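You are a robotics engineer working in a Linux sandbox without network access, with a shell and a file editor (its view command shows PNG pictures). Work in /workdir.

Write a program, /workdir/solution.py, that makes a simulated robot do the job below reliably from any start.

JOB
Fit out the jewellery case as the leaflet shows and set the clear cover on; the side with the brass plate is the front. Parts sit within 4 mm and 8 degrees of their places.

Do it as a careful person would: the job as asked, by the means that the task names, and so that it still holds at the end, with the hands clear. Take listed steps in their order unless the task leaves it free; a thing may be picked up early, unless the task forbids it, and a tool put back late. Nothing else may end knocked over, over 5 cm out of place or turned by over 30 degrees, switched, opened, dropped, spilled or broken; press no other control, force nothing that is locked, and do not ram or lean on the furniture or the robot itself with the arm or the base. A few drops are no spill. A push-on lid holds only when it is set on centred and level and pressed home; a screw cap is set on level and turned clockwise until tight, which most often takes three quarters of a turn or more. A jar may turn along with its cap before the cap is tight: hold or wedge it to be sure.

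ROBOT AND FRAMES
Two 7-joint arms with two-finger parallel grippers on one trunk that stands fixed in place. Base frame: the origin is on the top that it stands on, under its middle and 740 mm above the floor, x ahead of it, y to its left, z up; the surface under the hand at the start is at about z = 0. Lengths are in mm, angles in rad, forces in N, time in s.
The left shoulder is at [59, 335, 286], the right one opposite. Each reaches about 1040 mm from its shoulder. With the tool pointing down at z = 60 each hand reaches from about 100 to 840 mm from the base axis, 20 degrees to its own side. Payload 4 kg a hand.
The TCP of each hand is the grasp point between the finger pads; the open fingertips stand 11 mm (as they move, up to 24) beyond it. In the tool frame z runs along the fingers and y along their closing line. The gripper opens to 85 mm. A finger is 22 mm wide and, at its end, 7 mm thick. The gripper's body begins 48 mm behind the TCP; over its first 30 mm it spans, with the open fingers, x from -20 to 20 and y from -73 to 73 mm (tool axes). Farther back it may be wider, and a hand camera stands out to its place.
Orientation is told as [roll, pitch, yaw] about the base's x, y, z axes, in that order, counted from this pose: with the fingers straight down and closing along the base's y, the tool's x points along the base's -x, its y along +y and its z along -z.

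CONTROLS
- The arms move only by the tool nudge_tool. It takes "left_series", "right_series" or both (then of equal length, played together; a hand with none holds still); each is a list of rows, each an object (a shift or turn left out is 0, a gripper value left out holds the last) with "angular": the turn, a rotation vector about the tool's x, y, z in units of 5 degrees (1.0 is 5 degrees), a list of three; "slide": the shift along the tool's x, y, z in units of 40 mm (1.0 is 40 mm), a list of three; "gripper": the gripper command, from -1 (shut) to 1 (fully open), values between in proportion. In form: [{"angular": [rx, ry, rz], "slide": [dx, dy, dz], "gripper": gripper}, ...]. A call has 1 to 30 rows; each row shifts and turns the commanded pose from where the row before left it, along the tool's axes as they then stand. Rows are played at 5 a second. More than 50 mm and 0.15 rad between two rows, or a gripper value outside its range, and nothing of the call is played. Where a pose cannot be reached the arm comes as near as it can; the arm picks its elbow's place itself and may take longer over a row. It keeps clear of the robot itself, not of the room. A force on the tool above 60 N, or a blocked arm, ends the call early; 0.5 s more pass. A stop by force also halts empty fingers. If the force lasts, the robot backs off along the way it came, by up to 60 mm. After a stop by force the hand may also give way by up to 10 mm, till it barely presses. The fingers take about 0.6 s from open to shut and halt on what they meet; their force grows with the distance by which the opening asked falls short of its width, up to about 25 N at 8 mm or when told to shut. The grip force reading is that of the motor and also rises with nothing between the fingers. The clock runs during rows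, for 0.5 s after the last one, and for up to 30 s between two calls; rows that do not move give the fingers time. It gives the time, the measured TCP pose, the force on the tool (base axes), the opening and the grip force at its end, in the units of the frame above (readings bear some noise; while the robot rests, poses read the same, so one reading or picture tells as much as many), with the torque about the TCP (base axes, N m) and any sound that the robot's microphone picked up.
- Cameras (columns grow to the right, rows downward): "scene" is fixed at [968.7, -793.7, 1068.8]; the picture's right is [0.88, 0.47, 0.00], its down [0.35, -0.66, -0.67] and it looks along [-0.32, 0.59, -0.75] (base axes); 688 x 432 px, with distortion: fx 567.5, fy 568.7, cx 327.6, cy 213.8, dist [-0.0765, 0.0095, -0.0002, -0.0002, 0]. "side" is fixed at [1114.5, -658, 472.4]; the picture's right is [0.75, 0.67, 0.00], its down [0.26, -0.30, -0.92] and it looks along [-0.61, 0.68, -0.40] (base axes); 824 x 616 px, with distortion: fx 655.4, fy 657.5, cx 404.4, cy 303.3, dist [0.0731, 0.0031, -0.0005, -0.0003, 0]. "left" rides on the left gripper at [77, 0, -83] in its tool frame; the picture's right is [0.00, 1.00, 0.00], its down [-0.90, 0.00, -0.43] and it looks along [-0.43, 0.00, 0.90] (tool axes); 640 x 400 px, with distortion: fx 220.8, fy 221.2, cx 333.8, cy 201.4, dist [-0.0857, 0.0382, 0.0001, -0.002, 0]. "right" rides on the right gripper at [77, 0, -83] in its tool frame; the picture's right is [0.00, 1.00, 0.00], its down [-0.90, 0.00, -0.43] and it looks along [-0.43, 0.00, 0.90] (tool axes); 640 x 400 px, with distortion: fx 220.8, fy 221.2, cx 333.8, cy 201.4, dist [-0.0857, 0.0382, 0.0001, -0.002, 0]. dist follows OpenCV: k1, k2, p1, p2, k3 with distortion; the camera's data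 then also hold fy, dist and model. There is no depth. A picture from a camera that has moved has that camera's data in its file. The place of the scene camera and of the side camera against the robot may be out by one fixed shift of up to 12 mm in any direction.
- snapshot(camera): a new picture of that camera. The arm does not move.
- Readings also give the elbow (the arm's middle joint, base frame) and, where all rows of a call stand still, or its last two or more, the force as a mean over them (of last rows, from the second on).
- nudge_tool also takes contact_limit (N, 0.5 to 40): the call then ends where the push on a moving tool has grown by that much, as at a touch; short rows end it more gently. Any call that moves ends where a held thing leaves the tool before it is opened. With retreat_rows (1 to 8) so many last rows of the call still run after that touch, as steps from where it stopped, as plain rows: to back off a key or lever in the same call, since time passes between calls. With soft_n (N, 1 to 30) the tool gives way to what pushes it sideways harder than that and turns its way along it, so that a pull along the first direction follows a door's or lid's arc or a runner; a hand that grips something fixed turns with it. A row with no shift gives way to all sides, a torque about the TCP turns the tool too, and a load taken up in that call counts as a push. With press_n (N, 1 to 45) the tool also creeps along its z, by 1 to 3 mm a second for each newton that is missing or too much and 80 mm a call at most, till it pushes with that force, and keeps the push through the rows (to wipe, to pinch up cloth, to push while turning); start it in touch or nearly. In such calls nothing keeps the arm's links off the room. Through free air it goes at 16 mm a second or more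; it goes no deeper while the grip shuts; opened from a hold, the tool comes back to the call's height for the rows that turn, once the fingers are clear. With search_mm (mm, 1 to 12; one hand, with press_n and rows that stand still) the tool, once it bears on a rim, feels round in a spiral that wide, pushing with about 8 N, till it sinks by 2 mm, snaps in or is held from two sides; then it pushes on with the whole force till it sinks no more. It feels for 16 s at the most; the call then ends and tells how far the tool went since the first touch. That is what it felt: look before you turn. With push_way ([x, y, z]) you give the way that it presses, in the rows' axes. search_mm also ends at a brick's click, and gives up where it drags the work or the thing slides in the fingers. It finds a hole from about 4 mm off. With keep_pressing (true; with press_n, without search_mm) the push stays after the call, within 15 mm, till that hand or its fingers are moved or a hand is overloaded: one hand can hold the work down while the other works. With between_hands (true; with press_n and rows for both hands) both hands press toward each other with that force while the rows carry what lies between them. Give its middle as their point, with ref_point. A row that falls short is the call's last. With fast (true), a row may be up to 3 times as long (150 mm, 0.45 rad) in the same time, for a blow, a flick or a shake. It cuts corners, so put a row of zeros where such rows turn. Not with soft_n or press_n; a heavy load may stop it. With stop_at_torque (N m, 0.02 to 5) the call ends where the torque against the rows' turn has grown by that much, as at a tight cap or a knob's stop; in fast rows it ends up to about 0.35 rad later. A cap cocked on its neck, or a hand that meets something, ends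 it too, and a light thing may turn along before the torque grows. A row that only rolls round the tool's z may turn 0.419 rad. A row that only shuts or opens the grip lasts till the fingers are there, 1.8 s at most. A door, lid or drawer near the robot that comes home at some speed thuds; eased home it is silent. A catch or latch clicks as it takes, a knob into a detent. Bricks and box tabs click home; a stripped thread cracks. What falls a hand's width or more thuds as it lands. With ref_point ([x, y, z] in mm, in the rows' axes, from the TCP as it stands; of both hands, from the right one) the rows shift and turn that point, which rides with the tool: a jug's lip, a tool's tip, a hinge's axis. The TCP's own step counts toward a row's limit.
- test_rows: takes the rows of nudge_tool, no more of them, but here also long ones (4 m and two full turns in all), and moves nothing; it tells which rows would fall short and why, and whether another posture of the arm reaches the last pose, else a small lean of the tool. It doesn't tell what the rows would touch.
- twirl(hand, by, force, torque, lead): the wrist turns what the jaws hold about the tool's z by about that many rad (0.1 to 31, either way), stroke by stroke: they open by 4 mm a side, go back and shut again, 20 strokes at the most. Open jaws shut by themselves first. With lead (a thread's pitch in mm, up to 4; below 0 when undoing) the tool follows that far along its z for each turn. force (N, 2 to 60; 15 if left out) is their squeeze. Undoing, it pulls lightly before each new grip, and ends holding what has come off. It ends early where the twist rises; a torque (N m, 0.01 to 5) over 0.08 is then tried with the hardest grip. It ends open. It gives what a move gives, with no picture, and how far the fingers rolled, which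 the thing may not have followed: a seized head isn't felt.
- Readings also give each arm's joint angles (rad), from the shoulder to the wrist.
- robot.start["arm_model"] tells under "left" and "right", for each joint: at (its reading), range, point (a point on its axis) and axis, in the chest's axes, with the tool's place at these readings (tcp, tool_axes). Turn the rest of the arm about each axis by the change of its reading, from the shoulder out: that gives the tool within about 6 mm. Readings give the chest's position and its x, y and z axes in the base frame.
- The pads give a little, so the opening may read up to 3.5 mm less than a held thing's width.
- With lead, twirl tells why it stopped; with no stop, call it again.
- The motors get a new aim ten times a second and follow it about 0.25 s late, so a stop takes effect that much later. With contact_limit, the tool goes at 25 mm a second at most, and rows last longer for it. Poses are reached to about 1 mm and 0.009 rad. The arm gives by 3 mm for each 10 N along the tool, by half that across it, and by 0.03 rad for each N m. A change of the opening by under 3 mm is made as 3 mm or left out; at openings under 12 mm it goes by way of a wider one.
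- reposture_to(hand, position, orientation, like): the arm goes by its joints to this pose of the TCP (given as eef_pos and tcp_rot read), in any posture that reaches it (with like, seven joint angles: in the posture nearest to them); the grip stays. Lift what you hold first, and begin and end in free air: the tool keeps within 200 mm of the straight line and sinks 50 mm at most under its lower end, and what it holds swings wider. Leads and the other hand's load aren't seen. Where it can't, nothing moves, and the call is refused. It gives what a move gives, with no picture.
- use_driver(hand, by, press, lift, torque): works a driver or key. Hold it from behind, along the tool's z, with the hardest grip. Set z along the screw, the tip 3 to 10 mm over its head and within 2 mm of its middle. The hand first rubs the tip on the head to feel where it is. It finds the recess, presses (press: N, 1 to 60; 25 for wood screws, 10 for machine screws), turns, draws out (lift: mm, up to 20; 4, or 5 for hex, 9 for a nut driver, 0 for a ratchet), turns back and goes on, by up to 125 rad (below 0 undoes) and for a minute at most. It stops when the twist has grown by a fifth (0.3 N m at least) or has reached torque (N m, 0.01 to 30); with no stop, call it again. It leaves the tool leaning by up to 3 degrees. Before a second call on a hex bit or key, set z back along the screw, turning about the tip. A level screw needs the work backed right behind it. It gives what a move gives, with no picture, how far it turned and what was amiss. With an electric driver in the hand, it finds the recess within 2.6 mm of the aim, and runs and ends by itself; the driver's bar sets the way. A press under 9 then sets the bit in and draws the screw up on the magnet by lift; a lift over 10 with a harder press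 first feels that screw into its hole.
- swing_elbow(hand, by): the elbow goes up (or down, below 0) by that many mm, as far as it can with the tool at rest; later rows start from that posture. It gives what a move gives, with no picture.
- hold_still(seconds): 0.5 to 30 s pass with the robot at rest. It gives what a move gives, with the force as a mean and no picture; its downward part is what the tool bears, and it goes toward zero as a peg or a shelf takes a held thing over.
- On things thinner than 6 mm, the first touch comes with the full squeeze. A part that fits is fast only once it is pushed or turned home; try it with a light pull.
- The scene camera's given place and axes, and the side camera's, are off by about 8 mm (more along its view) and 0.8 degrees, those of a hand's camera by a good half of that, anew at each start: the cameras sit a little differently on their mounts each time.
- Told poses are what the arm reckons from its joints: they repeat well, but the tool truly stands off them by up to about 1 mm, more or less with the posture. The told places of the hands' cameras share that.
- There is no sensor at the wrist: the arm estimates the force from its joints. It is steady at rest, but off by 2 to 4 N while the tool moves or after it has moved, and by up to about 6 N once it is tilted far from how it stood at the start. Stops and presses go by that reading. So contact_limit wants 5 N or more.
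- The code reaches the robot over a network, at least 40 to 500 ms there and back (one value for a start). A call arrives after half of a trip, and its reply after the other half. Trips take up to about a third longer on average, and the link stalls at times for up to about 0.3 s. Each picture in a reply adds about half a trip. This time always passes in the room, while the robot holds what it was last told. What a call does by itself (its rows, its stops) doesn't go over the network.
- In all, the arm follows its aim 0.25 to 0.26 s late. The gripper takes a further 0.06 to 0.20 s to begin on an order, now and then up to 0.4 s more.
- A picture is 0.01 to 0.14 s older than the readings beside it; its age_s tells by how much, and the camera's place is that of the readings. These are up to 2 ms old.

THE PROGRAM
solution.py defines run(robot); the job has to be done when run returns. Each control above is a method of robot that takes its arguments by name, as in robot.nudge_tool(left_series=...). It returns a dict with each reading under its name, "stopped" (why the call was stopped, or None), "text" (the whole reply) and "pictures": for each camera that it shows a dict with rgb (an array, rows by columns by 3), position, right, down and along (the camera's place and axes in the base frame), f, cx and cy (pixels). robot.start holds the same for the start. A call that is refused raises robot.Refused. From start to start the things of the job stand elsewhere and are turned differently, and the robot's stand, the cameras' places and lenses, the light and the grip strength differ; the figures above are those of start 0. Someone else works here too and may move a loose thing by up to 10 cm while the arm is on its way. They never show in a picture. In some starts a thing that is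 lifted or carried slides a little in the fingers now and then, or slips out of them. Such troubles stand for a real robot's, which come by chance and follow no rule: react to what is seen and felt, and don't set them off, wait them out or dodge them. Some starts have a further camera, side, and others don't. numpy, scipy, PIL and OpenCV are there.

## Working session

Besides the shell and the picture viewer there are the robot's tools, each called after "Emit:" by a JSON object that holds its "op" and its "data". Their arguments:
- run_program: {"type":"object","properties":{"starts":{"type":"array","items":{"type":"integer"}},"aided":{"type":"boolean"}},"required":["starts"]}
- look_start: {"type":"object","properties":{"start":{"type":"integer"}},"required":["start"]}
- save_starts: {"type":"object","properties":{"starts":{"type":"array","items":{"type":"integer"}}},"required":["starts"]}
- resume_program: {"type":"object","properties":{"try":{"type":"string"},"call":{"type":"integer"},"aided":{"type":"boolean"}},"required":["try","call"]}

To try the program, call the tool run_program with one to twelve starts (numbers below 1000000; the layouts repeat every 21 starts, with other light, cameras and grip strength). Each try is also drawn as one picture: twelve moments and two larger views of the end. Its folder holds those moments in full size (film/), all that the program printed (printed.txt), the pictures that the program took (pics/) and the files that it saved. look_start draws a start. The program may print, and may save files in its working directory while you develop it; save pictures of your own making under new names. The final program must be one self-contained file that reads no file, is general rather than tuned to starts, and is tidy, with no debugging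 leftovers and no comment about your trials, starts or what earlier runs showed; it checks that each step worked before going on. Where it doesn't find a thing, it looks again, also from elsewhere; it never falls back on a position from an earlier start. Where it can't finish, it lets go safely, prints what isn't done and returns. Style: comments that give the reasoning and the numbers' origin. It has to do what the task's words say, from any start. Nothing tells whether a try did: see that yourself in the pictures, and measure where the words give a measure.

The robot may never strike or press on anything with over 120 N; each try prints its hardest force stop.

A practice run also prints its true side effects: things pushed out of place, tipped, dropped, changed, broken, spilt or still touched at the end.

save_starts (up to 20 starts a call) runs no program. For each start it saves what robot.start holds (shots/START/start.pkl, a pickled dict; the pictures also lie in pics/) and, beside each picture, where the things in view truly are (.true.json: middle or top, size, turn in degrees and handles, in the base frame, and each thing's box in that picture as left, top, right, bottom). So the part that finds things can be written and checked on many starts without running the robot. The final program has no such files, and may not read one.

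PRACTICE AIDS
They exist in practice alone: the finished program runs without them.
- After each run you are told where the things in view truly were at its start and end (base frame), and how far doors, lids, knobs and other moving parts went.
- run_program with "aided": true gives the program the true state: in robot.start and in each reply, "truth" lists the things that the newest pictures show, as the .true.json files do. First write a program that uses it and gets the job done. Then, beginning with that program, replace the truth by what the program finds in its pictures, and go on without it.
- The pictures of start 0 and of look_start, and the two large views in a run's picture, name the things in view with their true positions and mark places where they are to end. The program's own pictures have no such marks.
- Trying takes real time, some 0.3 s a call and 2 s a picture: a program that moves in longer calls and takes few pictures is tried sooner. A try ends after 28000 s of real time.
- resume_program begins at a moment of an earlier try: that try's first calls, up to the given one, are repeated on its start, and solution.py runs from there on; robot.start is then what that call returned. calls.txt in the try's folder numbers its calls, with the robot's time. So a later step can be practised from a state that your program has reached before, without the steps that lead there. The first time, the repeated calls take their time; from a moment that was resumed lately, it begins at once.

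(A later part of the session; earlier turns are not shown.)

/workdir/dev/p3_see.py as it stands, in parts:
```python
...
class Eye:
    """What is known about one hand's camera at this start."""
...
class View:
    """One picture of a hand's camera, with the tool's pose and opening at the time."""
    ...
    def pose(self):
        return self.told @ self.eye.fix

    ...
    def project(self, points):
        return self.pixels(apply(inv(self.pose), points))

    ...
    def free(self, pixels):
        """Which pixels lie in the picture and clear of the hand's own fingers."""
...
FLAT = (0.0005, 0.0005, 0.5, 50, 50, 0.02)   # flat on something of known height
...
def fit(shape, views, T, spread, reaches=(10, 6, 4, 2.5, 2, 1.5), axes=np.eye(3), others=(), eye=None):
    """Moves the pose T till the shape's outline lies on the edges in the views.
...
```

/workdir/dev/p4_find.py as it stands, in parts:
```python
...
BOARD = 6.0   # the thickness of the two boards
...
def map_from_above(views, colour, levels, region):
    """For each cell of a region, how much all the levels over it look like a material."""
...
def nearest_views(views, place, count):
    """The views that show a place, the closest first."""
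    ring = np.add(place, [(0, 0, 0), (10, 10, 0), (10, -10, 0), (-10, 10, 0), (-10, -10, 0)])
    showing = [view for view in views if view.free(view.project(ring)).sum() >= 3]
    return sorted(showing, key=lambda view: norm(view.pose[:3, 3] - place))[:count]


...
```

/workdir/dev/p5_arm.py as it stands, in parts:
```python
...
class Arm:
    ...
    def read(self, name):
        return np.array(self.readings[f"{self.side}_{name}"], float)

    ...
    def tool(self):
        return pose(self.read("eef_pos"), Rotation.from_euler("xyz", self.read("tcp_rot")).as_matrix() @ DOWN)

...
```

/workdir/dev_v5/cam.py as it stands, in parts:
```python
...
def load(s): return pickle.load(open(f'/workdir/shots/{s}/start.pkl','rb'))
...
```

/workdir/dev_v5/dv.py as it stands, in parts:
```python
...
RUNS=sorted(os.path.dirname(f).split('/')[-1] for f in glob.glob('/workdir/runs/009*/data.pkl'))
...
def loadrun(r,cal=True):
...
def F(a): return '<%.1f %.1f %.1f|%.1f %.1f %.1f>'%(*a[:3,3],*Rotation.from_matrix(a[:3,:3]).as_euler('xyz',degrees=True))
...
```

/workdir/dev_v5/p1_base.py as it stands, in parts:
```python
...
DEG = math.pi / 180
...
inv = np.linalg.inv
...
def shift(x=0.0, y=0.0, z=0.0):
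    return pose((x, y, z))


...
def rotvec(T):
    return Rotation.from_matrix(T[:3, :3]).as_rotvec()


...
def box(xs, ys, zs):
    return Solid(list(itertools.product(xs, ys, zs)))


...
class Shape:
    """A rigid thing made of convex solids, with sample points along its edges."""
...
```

View /workdir/v/a62.jpg

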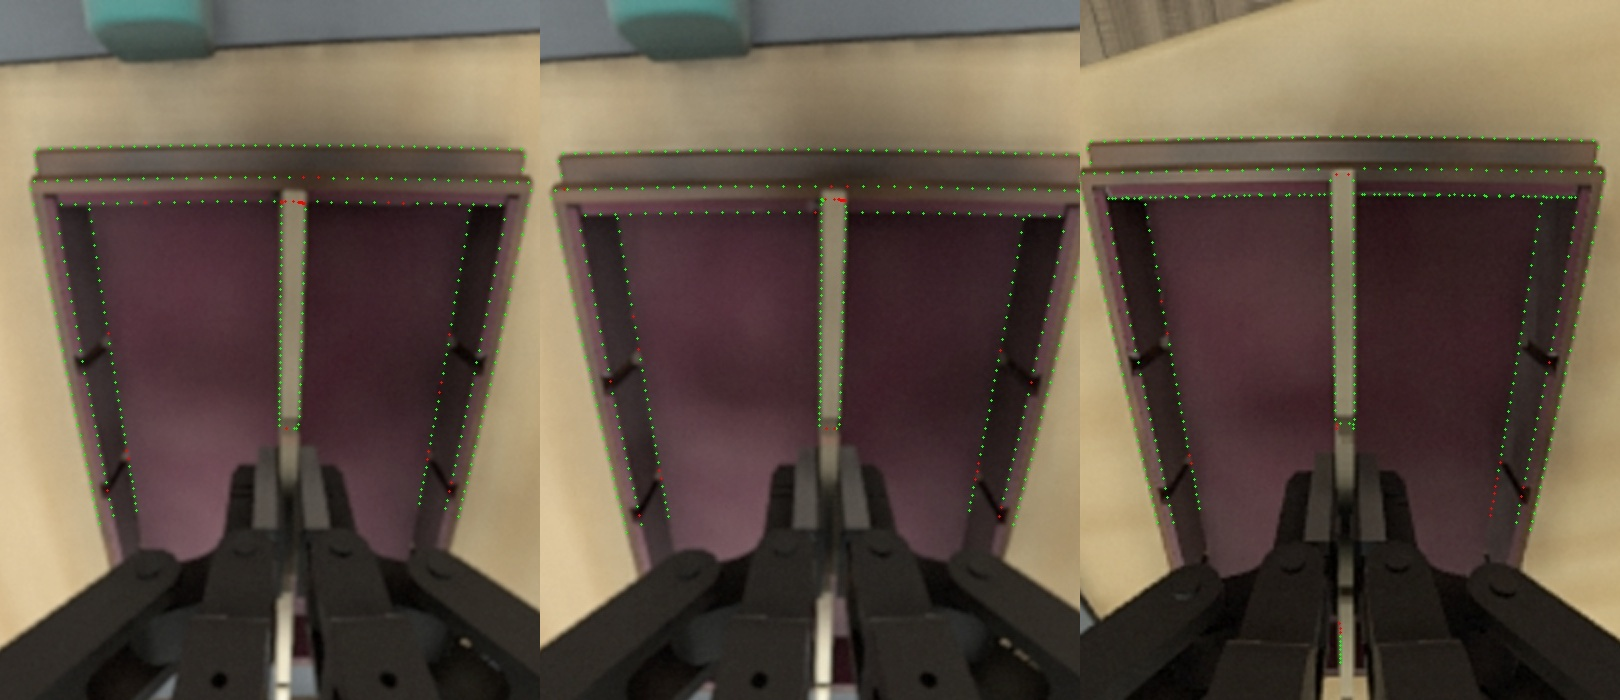

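```bash
cd /workdir; python3 - <<'E'
import cv2,numpy as np
f=['runs/025_start69/s008.jpg','runs/025_start69/s015.jpg','runs/025_start69/s016.jpg']
I=[cv2.resize(cv2.imread(x)[100:520,540:820],None,fx=2,fy=2,interpolation=cv2.INTER_CUBIC) for x in f]
cv2.imwrite('v/a62.jpg',np.hstack(I))
E
```

```text
(no output)
```

View /workdir/v/a62.jpg

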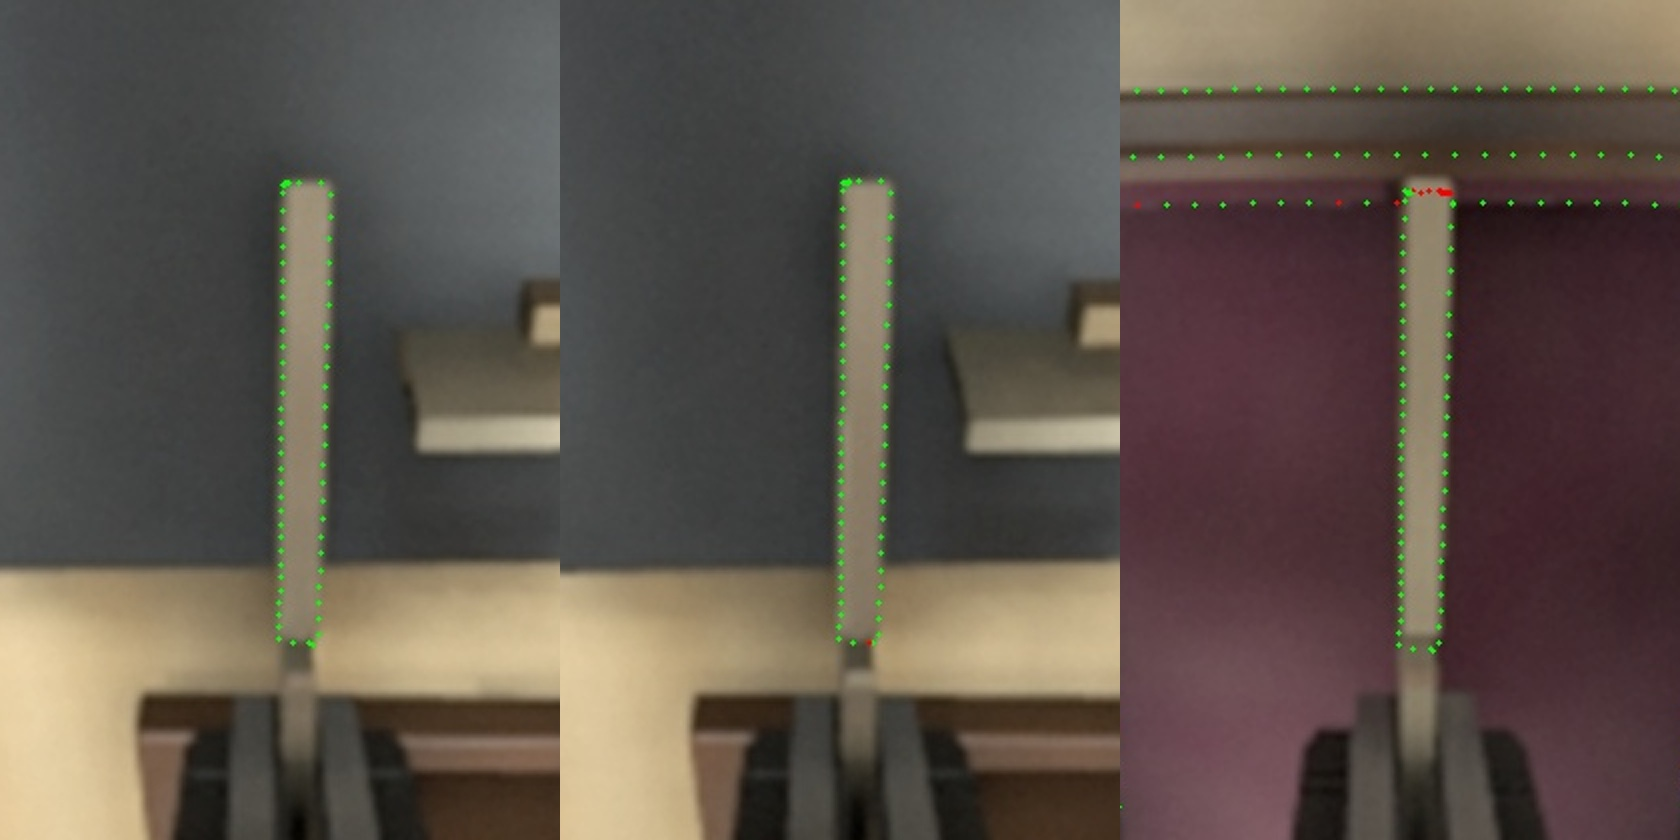

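```bash
cd /workdir/dev; cat > t61.py <<'E'
from dv import *
V,eyes,_=loadrun('025_start69')
for k in (28,29,30,31,32,33,46,47,48,61,62): v=V[k];print(k,v.hand,F(v.tool),F(inv(v.tool)@v.told))
E
python3 t61.py
```

```text
28 right <346.5 45.0 135.4|179.8 0.0 87.6> <77.3 0.9 -82.5|-25.5 -0.1 90.1>
29 right <576.0 36.5 135.3|180.0 -0.1 87.7> <77.3 0.9 -82.3|-25.5 -0.0 90.2>
30 right <462.9 85.4 135.1|180.0 -0.1 87.7> <77.4 0.4 -82.4|-25.5 -0.0 90.1>
31 left <464.2 86.0 55.3|-179.8 16.7 88.7> <76.0 -0.9 -84.5|-25.5 -0.1 90.1>
32 left <509.1 -89.1 86.1|-179.8 -0.2 -92.6> <78.2 0.7 -85.0|-25.5 0.1 90.1>
33 left <508.9 -91.8 75.3|-179.8 -0.2 -92.6> <77.7 0.7 -83.9|-25.5 0.1 90.1>
46 left <464.9 86.3 55.4|179.6 16.9 88.5> <76.0 -0.8 -84.3|-25.5 -0.1 90.1>
47 left <510.4 -90.1 86.6|-180.0 0.1 -92.9> <77.0 0.6 -84.4|-25.5 0.1 90.1>
48 left <509.1 -91.1 75.0|179.9 0.1 -92.8> <77.1 0.9 -84.5|-25.5 0.0 90.2>
61 left <465.4 87.2 55.6|180.0 16.6 88.4> <76.0 -0.5 -84.3|-25.5 -0.1 90.1>
62 left <509.8 -90.0 86.5|-179.9 0.0 -92.8> <77.2 0.6 -84.6|-25.5 0.1 90.2>
```

```bash
cd /workdir/dev; cat > t61.py <<'E'
from dv import *
for r in ('025_start69','025_start64','024_start59','024_start12','025_start28'):
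  d=pickle.load(open(f'/workdir/runs/{r}/data.pkl','rb'))['pics']
  for h in ('left','right'):
    ps=[p for p in d if p['hand']==h]
    A=np.vstack([np.hstack([p['tool'][:3,:3],np.eye(3)]) for p in ps]);b=np.concatenate([p['position']-p['tool'][:3,3] for p in ps])
    A[2::3,5]=0
    x=np.linalg.lstsq(A,b,rcond=None)[0];res=(b-A@x).reshape(-1,3)
    x0=np.linalg.lstsq(A[:,:3],b,rcond=None)[0];res0=(b-A[:,:3]@x0).reshape(-1,3)
    rot=np.array([rotvec(inv(p['tool'])@View(p,Eye(),p['tool'],p['gap']).told) for p in ps[:25]])
    print(r,h,len(ps),'mount',x[:3],'base',x[3:],'res',res.std(0),'without',res0.std(0),'rot sd deg',rot.std(0)/DEG)
E
python3 t61.py; cat /workdir/start0/pics/000_left.json
```

```text
025_start69 left 133 mount [ 76.87   0.03 -84.56] base [-0.64 -0.38  0.  ] res [0.2  0.23 0.23] without [0.28 0.36 0.22] rot sd deg [0.04 0.05 0.05]
025_start69 right 195 mount [ 76.85   0.01 -82.55] base [0.82 0.46 0.  ] res [0.2  0.22 0.27] without [0.4  0.38 0.27] rot sd deg [0.04 0.05 0.04]
025_start64 left 122 mount [ 76.76  -0.05 -84.52] base [-0.46 -0.57  0.  ] res [0.21 0.25 0.23] without [0.27 0.42 0.21] rot sd deg [0.05 0.04 0.04]
025_start64 right 96 mount [ 76.84   0.03 -82.57] base [0.7  0.58 0.  ] res [0.17 0.23 0.19] without [0.38 0.36 0.19] rot sd deg [0.05 0.04 0.04]
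024_start59 left 124 mount [ 76.85   0.02 -84.59] base [0.54 0.53 0.  ] res [0.2  0.2  0.21] without [0.29 0.35 0.21] rot sd deg [0.05 0.05 0.03]
024_start59 right 18 mount [ 76.82   0.04 -82.5 ] base [-0.74 -0.6   0.  ] res [0.2  0.21 0.22] without [0.37 0.38 0.22] rot sd deg [0.03 0.04 0.04]
024_start12 left 152 mount [ 76.82  -0.   -84.19] base [-0.4  -0.36  0.  ] res [0.2  0.24 0.25] without [0.27 0.3  0.25] rot sd deg [0.05 0.05 0.03]
024_start12 right 49 mount [ 76.93  -0.12 -82.66] base [0.55 0.34 0.  ] res [0.27 0.16 0.33] without [0.39 0.22 0.33] rot sd deg [0.05 0.03 0.05]
025_start28 left 199 mount [ 77.45   0.04 -84.16] base [ 0.59 -0.3   0.  ] res [0.18 0.21 0.19] without [0.28 0.32 0.2 ] rot sd deg [0.07 0.07 0.04]
025_start28 right 72 mount [ 76.82   0.04 -82.58] base [-0.65  0.53  0.  ] res [0.16 0.17 0.23] without [0.2  0.35 0.22] rot sd deg [0.06 0.08 0.04]
{"position": [409.7, 244.8, 336.6], "right": [-0.0023, 1.0, -0.0014], "down": [0.9016, 0.0027, 0.4326], "along": [0.4326, -0.0002, -0.9016], "f": 220.8, "cx": 333.8, "cy": 201.4, "fy": 221.2, "dist": [-0.0857, 0.0382, 0.0001, -0.002, 0], "model": "radial", "age_s": 0.035}
```

```bash
cd /workdir; cp -r dev dev_v6; cd dev; cat > t62.py <<'E'
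from dv import *
ims=[]
for r in RUNS[:6]+['025_start69','025_start64','024_start59','024_start12','025_start28','025_start72']:
    V,eyes,_=loadrun(r);V=V[:8]
    x,y,b=map_from_above(V,'board',(BOARD,),(230,800,-560,700))
    mask=cv2.morphologyEx((b>.5).astype(np.uint8),cv2.MORPH_OPEN,np.ones((5,5)))
    im=cv2.cvtColor((b*200).astype(np.uint8),cv2.COLOR_GRAY2BGR)
    s=''
    for o in sorted(cv2.findContours(mask,cv2.RETR_EXTERNAL,cv2.CHAIN_APPROX_SIMPLE)[0],key=cv2.contourArea)[-2:]:
        rect=cv2.minAreaRect(o);cv2.polylines(im,[cv2.boxPoints(rect).astype(np.int32)],True,(0,0,255));s+=' (%.0f %.0f) %.0fx%.0f %.1f'%(230+2*rect[0][0],-560+2*rect[0][1],2*rect[1][0],2*rect[1][1],rect[2])
    print(r,s);ims.append(im)
cv2.imwrite('/workdir/v/a63.png',np.vstack([np.hstack(ims[:6]),np.hstack(ims[6:])]))
E
python3 t62.py
```

```text
009_start1  (550 -86) 292x244 -0.0 (550 465) 242x292 90.0
009_start10  (552 -84) 244x292 90.0 (551 464) 294x244 0.0
009_start12  (548 455) 245x295 89.4 (550 -85) 296x246 0.0
009_start13  (549 464) 244x294 90.0 (550 -85) 246x296 90.0
009_start15  (549 464) 244x294 90.0 (551 -85) 294x246 0.0
009_start18  (451 216) 244x294 90.0 (476 -330) 292x244 0.0
025_start69  (501 216) 244x294 90.0 (502 -332) 244x292 90.0
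025_start64  (551 -84) 244x294 90.0 (550 464) 244x292 90.0
024_start59  (551 465) 242x294 90.0 (549 -85) 246x294 90.0
024_start12  (548 455) 245x294 89.4 (550 -85) 296x246 0.0
025_start28  (552 464) 244x292 90.0 (549 -84) 244x294 90.0
025_start72  (550 464) 244x292 90.0 (549 -84) 244x294 90.0
```

View /workdir/v/a63.png

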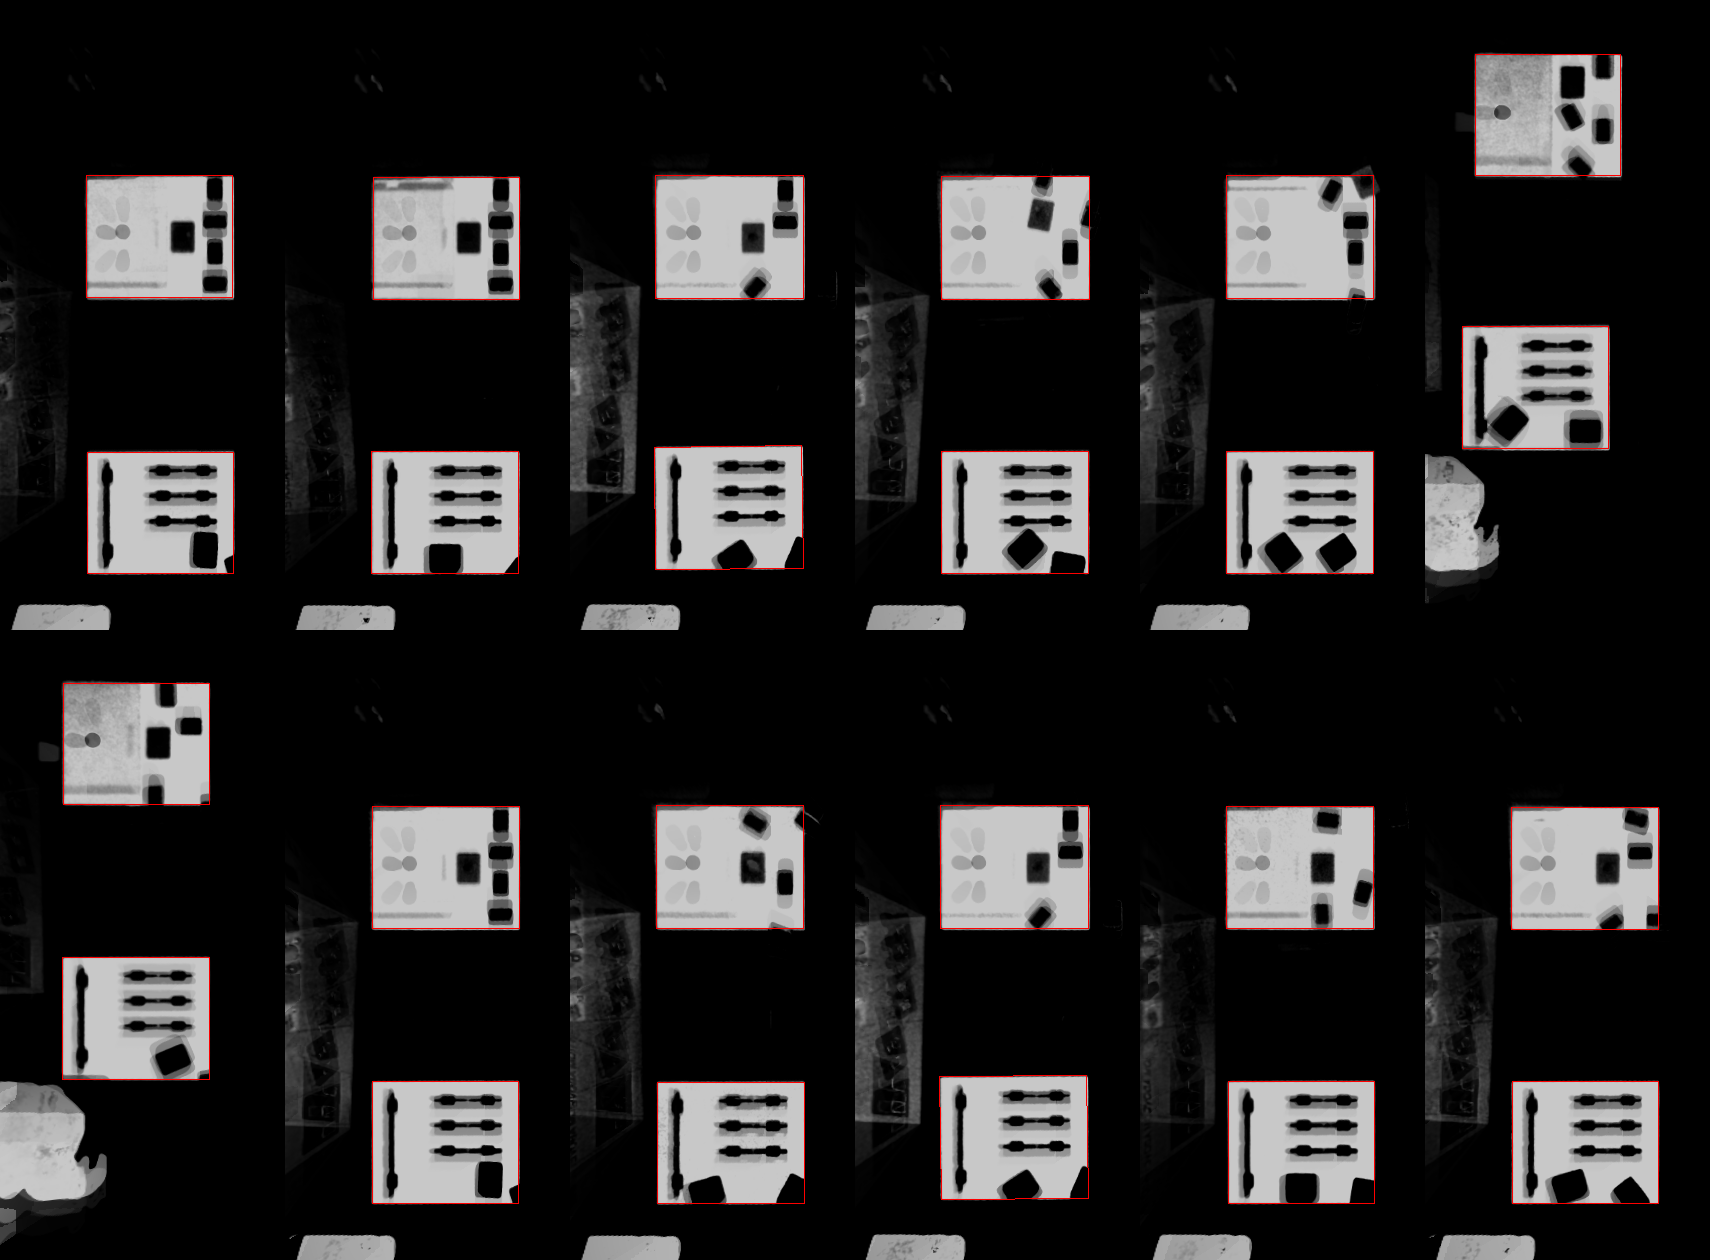

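```bash
cd /workdir/dev; cat > t63.py <<'E'
from dv import *
r='024_start59'
V,eyes,_=loadrun(r)
for hx,hy in ((147,122),(147.5,122.5),(148,123),(149,124),(150,125)):
    TR=Shape('board','board',[box((-hx,hx),(-hy,hy),(0,6))],spacing=5)
    print(hx,hy,[(F(T),round(s,2)) for c in ((550,465),(550,-85)) for T,s in [fit(TR,V[:8],shift(*c),FLAT,(14,10,6,4,2.5,2,1.5))]])
# map of the empty rack from the late views
vs=[v for v in V[60:] if v.tool[1,3]>250]
print(len(vs))
import builtins
ims=[]
for lv in (6,15):
    x,y=np.meshgrid(np.arange(390,710,.4),np.arange(330,600,.4));tot=0;cnt=0
    for v in vs:
        px=v.project(np.stack([x,y,0*x+lv],-1));w=v.free(px)/(1+(np.hypot(x-v.pose[0,3],y-v.pose[1,3])/60)**4)
        tot=tot+w[...,None]*v.read(v.rgb,px);cnt=cnt+w
    ims.append((tot/np.maximum(cnt,1e-9)[...,None])[...,::-1].astype(np.uint8))
cv2.imwrite('/workdir/v/a63.png',np.hstack(ims))
E
python3 t63.py
```

```text
147 122 [('<547.7 462.9 -0.0|0.0 0.0 -0.0>', np.float64(0.72)), ('<547.4 -83.7 -0.0|-0.0 -0.0 -0.2>', np.float64(0.66))]
147.5 122.5 [('<548.3 463.4 -0.0|0.0 0.0 -0.0>', np.float64(0.72)), ('<547.9 -84.1 -0.0|-0.0 -0.0 -0.2>', np.float64(0.68))]
148 123 [('<548.8 463.9 0.0|0.0 0.0 0.0>', np.float64(0.73)), ('<548.4 -84.9 0.0|-0.0 -0.0 -0.3>', np.float64(0.7))]
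149 124 [('<550.1 465.0 0.0|0.0 0.0 0.0>', np.float64(0.9)), ('<549.7 -85.5 -0.0|-0.0 0.0 -0.2>', np.float64(0.85))]
150 125 [('<550.4 465.7 -0.0|-0.0 -0.0 -0.0>', np.float64(0.9)), ('<550.3 -85.4 -0.0|0.0 -0.0 -0.0>', np.float64(0.87))]
23
```

View /workdir/v/a63.png

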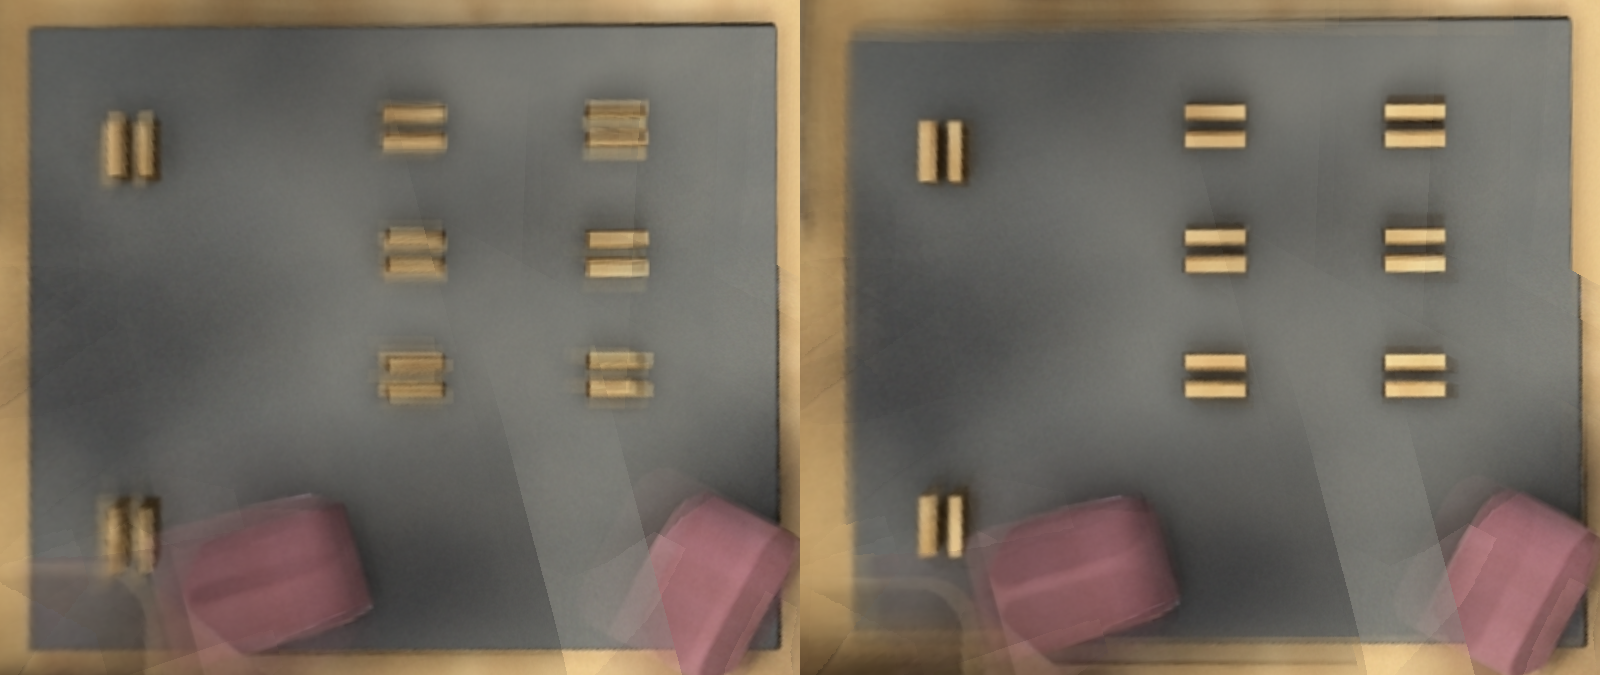

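```bash
cd /workdir/dev; grep -h "back" ../runs/025_*/log.txt ../runs/024_*/log.txt | cut -c1-80 | tr '\n' ';'; cat > t64.py <<'E'
from dv import *
r='025_start64'
V,eyes,_=loadrun(r);d=pickle.load(open(f'/workdir/runs/{r}/data.pkl','rb'))['pics']
S=[k for k,v in enumerate(V) if v.tool[2,3]>295 and v.hand=='right' and abs(v.tool[0,3]-430)<10 and -110<v.tool[1,3]<30];print(S)
ims=[]
for k in [k for k in S if k>150][:3]:
    vs=V[k:k+8]
    for z in (25,):
        x,y,w=map_from_above(vs,'white',(z,),(300,640,-100,400));ims.append(cv2.resize(cv2.cvtColor((w*255).astype(np.uint8),cv2.COLOR_GRAY2BGR),None,fx=1.6,fy=1.6))
    if len(ims)==1: pic=np.hstack([v.rgb[...,::-1].astype(np.uint8) for v in nearest_views(vs,(450,80,20),2)])
top=np.hstack(ims);top=np.pad(top,((0,0),(0,1280-top.shape[1]),(0,0)))
cv2.imwrite('/workdir/v/a63.png',np.vstack([top,pic]))
E
python3 t64.py
```

```text
71 143s gold [-0.14 0.30] back 390.00;76 160s gold [-0.03 1.01] back 278.00;79 152s gold [-0.15 0.47] back 370.00;70 142s gold [-0.04 0.30] back 266.00;71 159s gold [0.85 0.30] back 316.00;78 156s gold [-0.01 0.69] back 372.00;72 155s gold [0.69 0.30] back 372.00;70 158s gold [0.48 0.30] back 268.00;76 174s gold [0.99 0.05] back 368.00;72 197s gold [0.90 0.30] back 316.00;70 150s gold [-0.14 0.30] back 390.00;72 165s gold [-0.04 0.30] back 384.00;72 157s gold [0.89 0.30] back 374.00;69 159s gold [0.77 0.30] back 274.00;69 142s gold [0.42 0.30] back 366.00;76 165s gold [0.71 -0.03] back 274.00;[0, 22, 33, 44, 55, 118, 157, 165, 178, 186, 194, 202, 210]
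```

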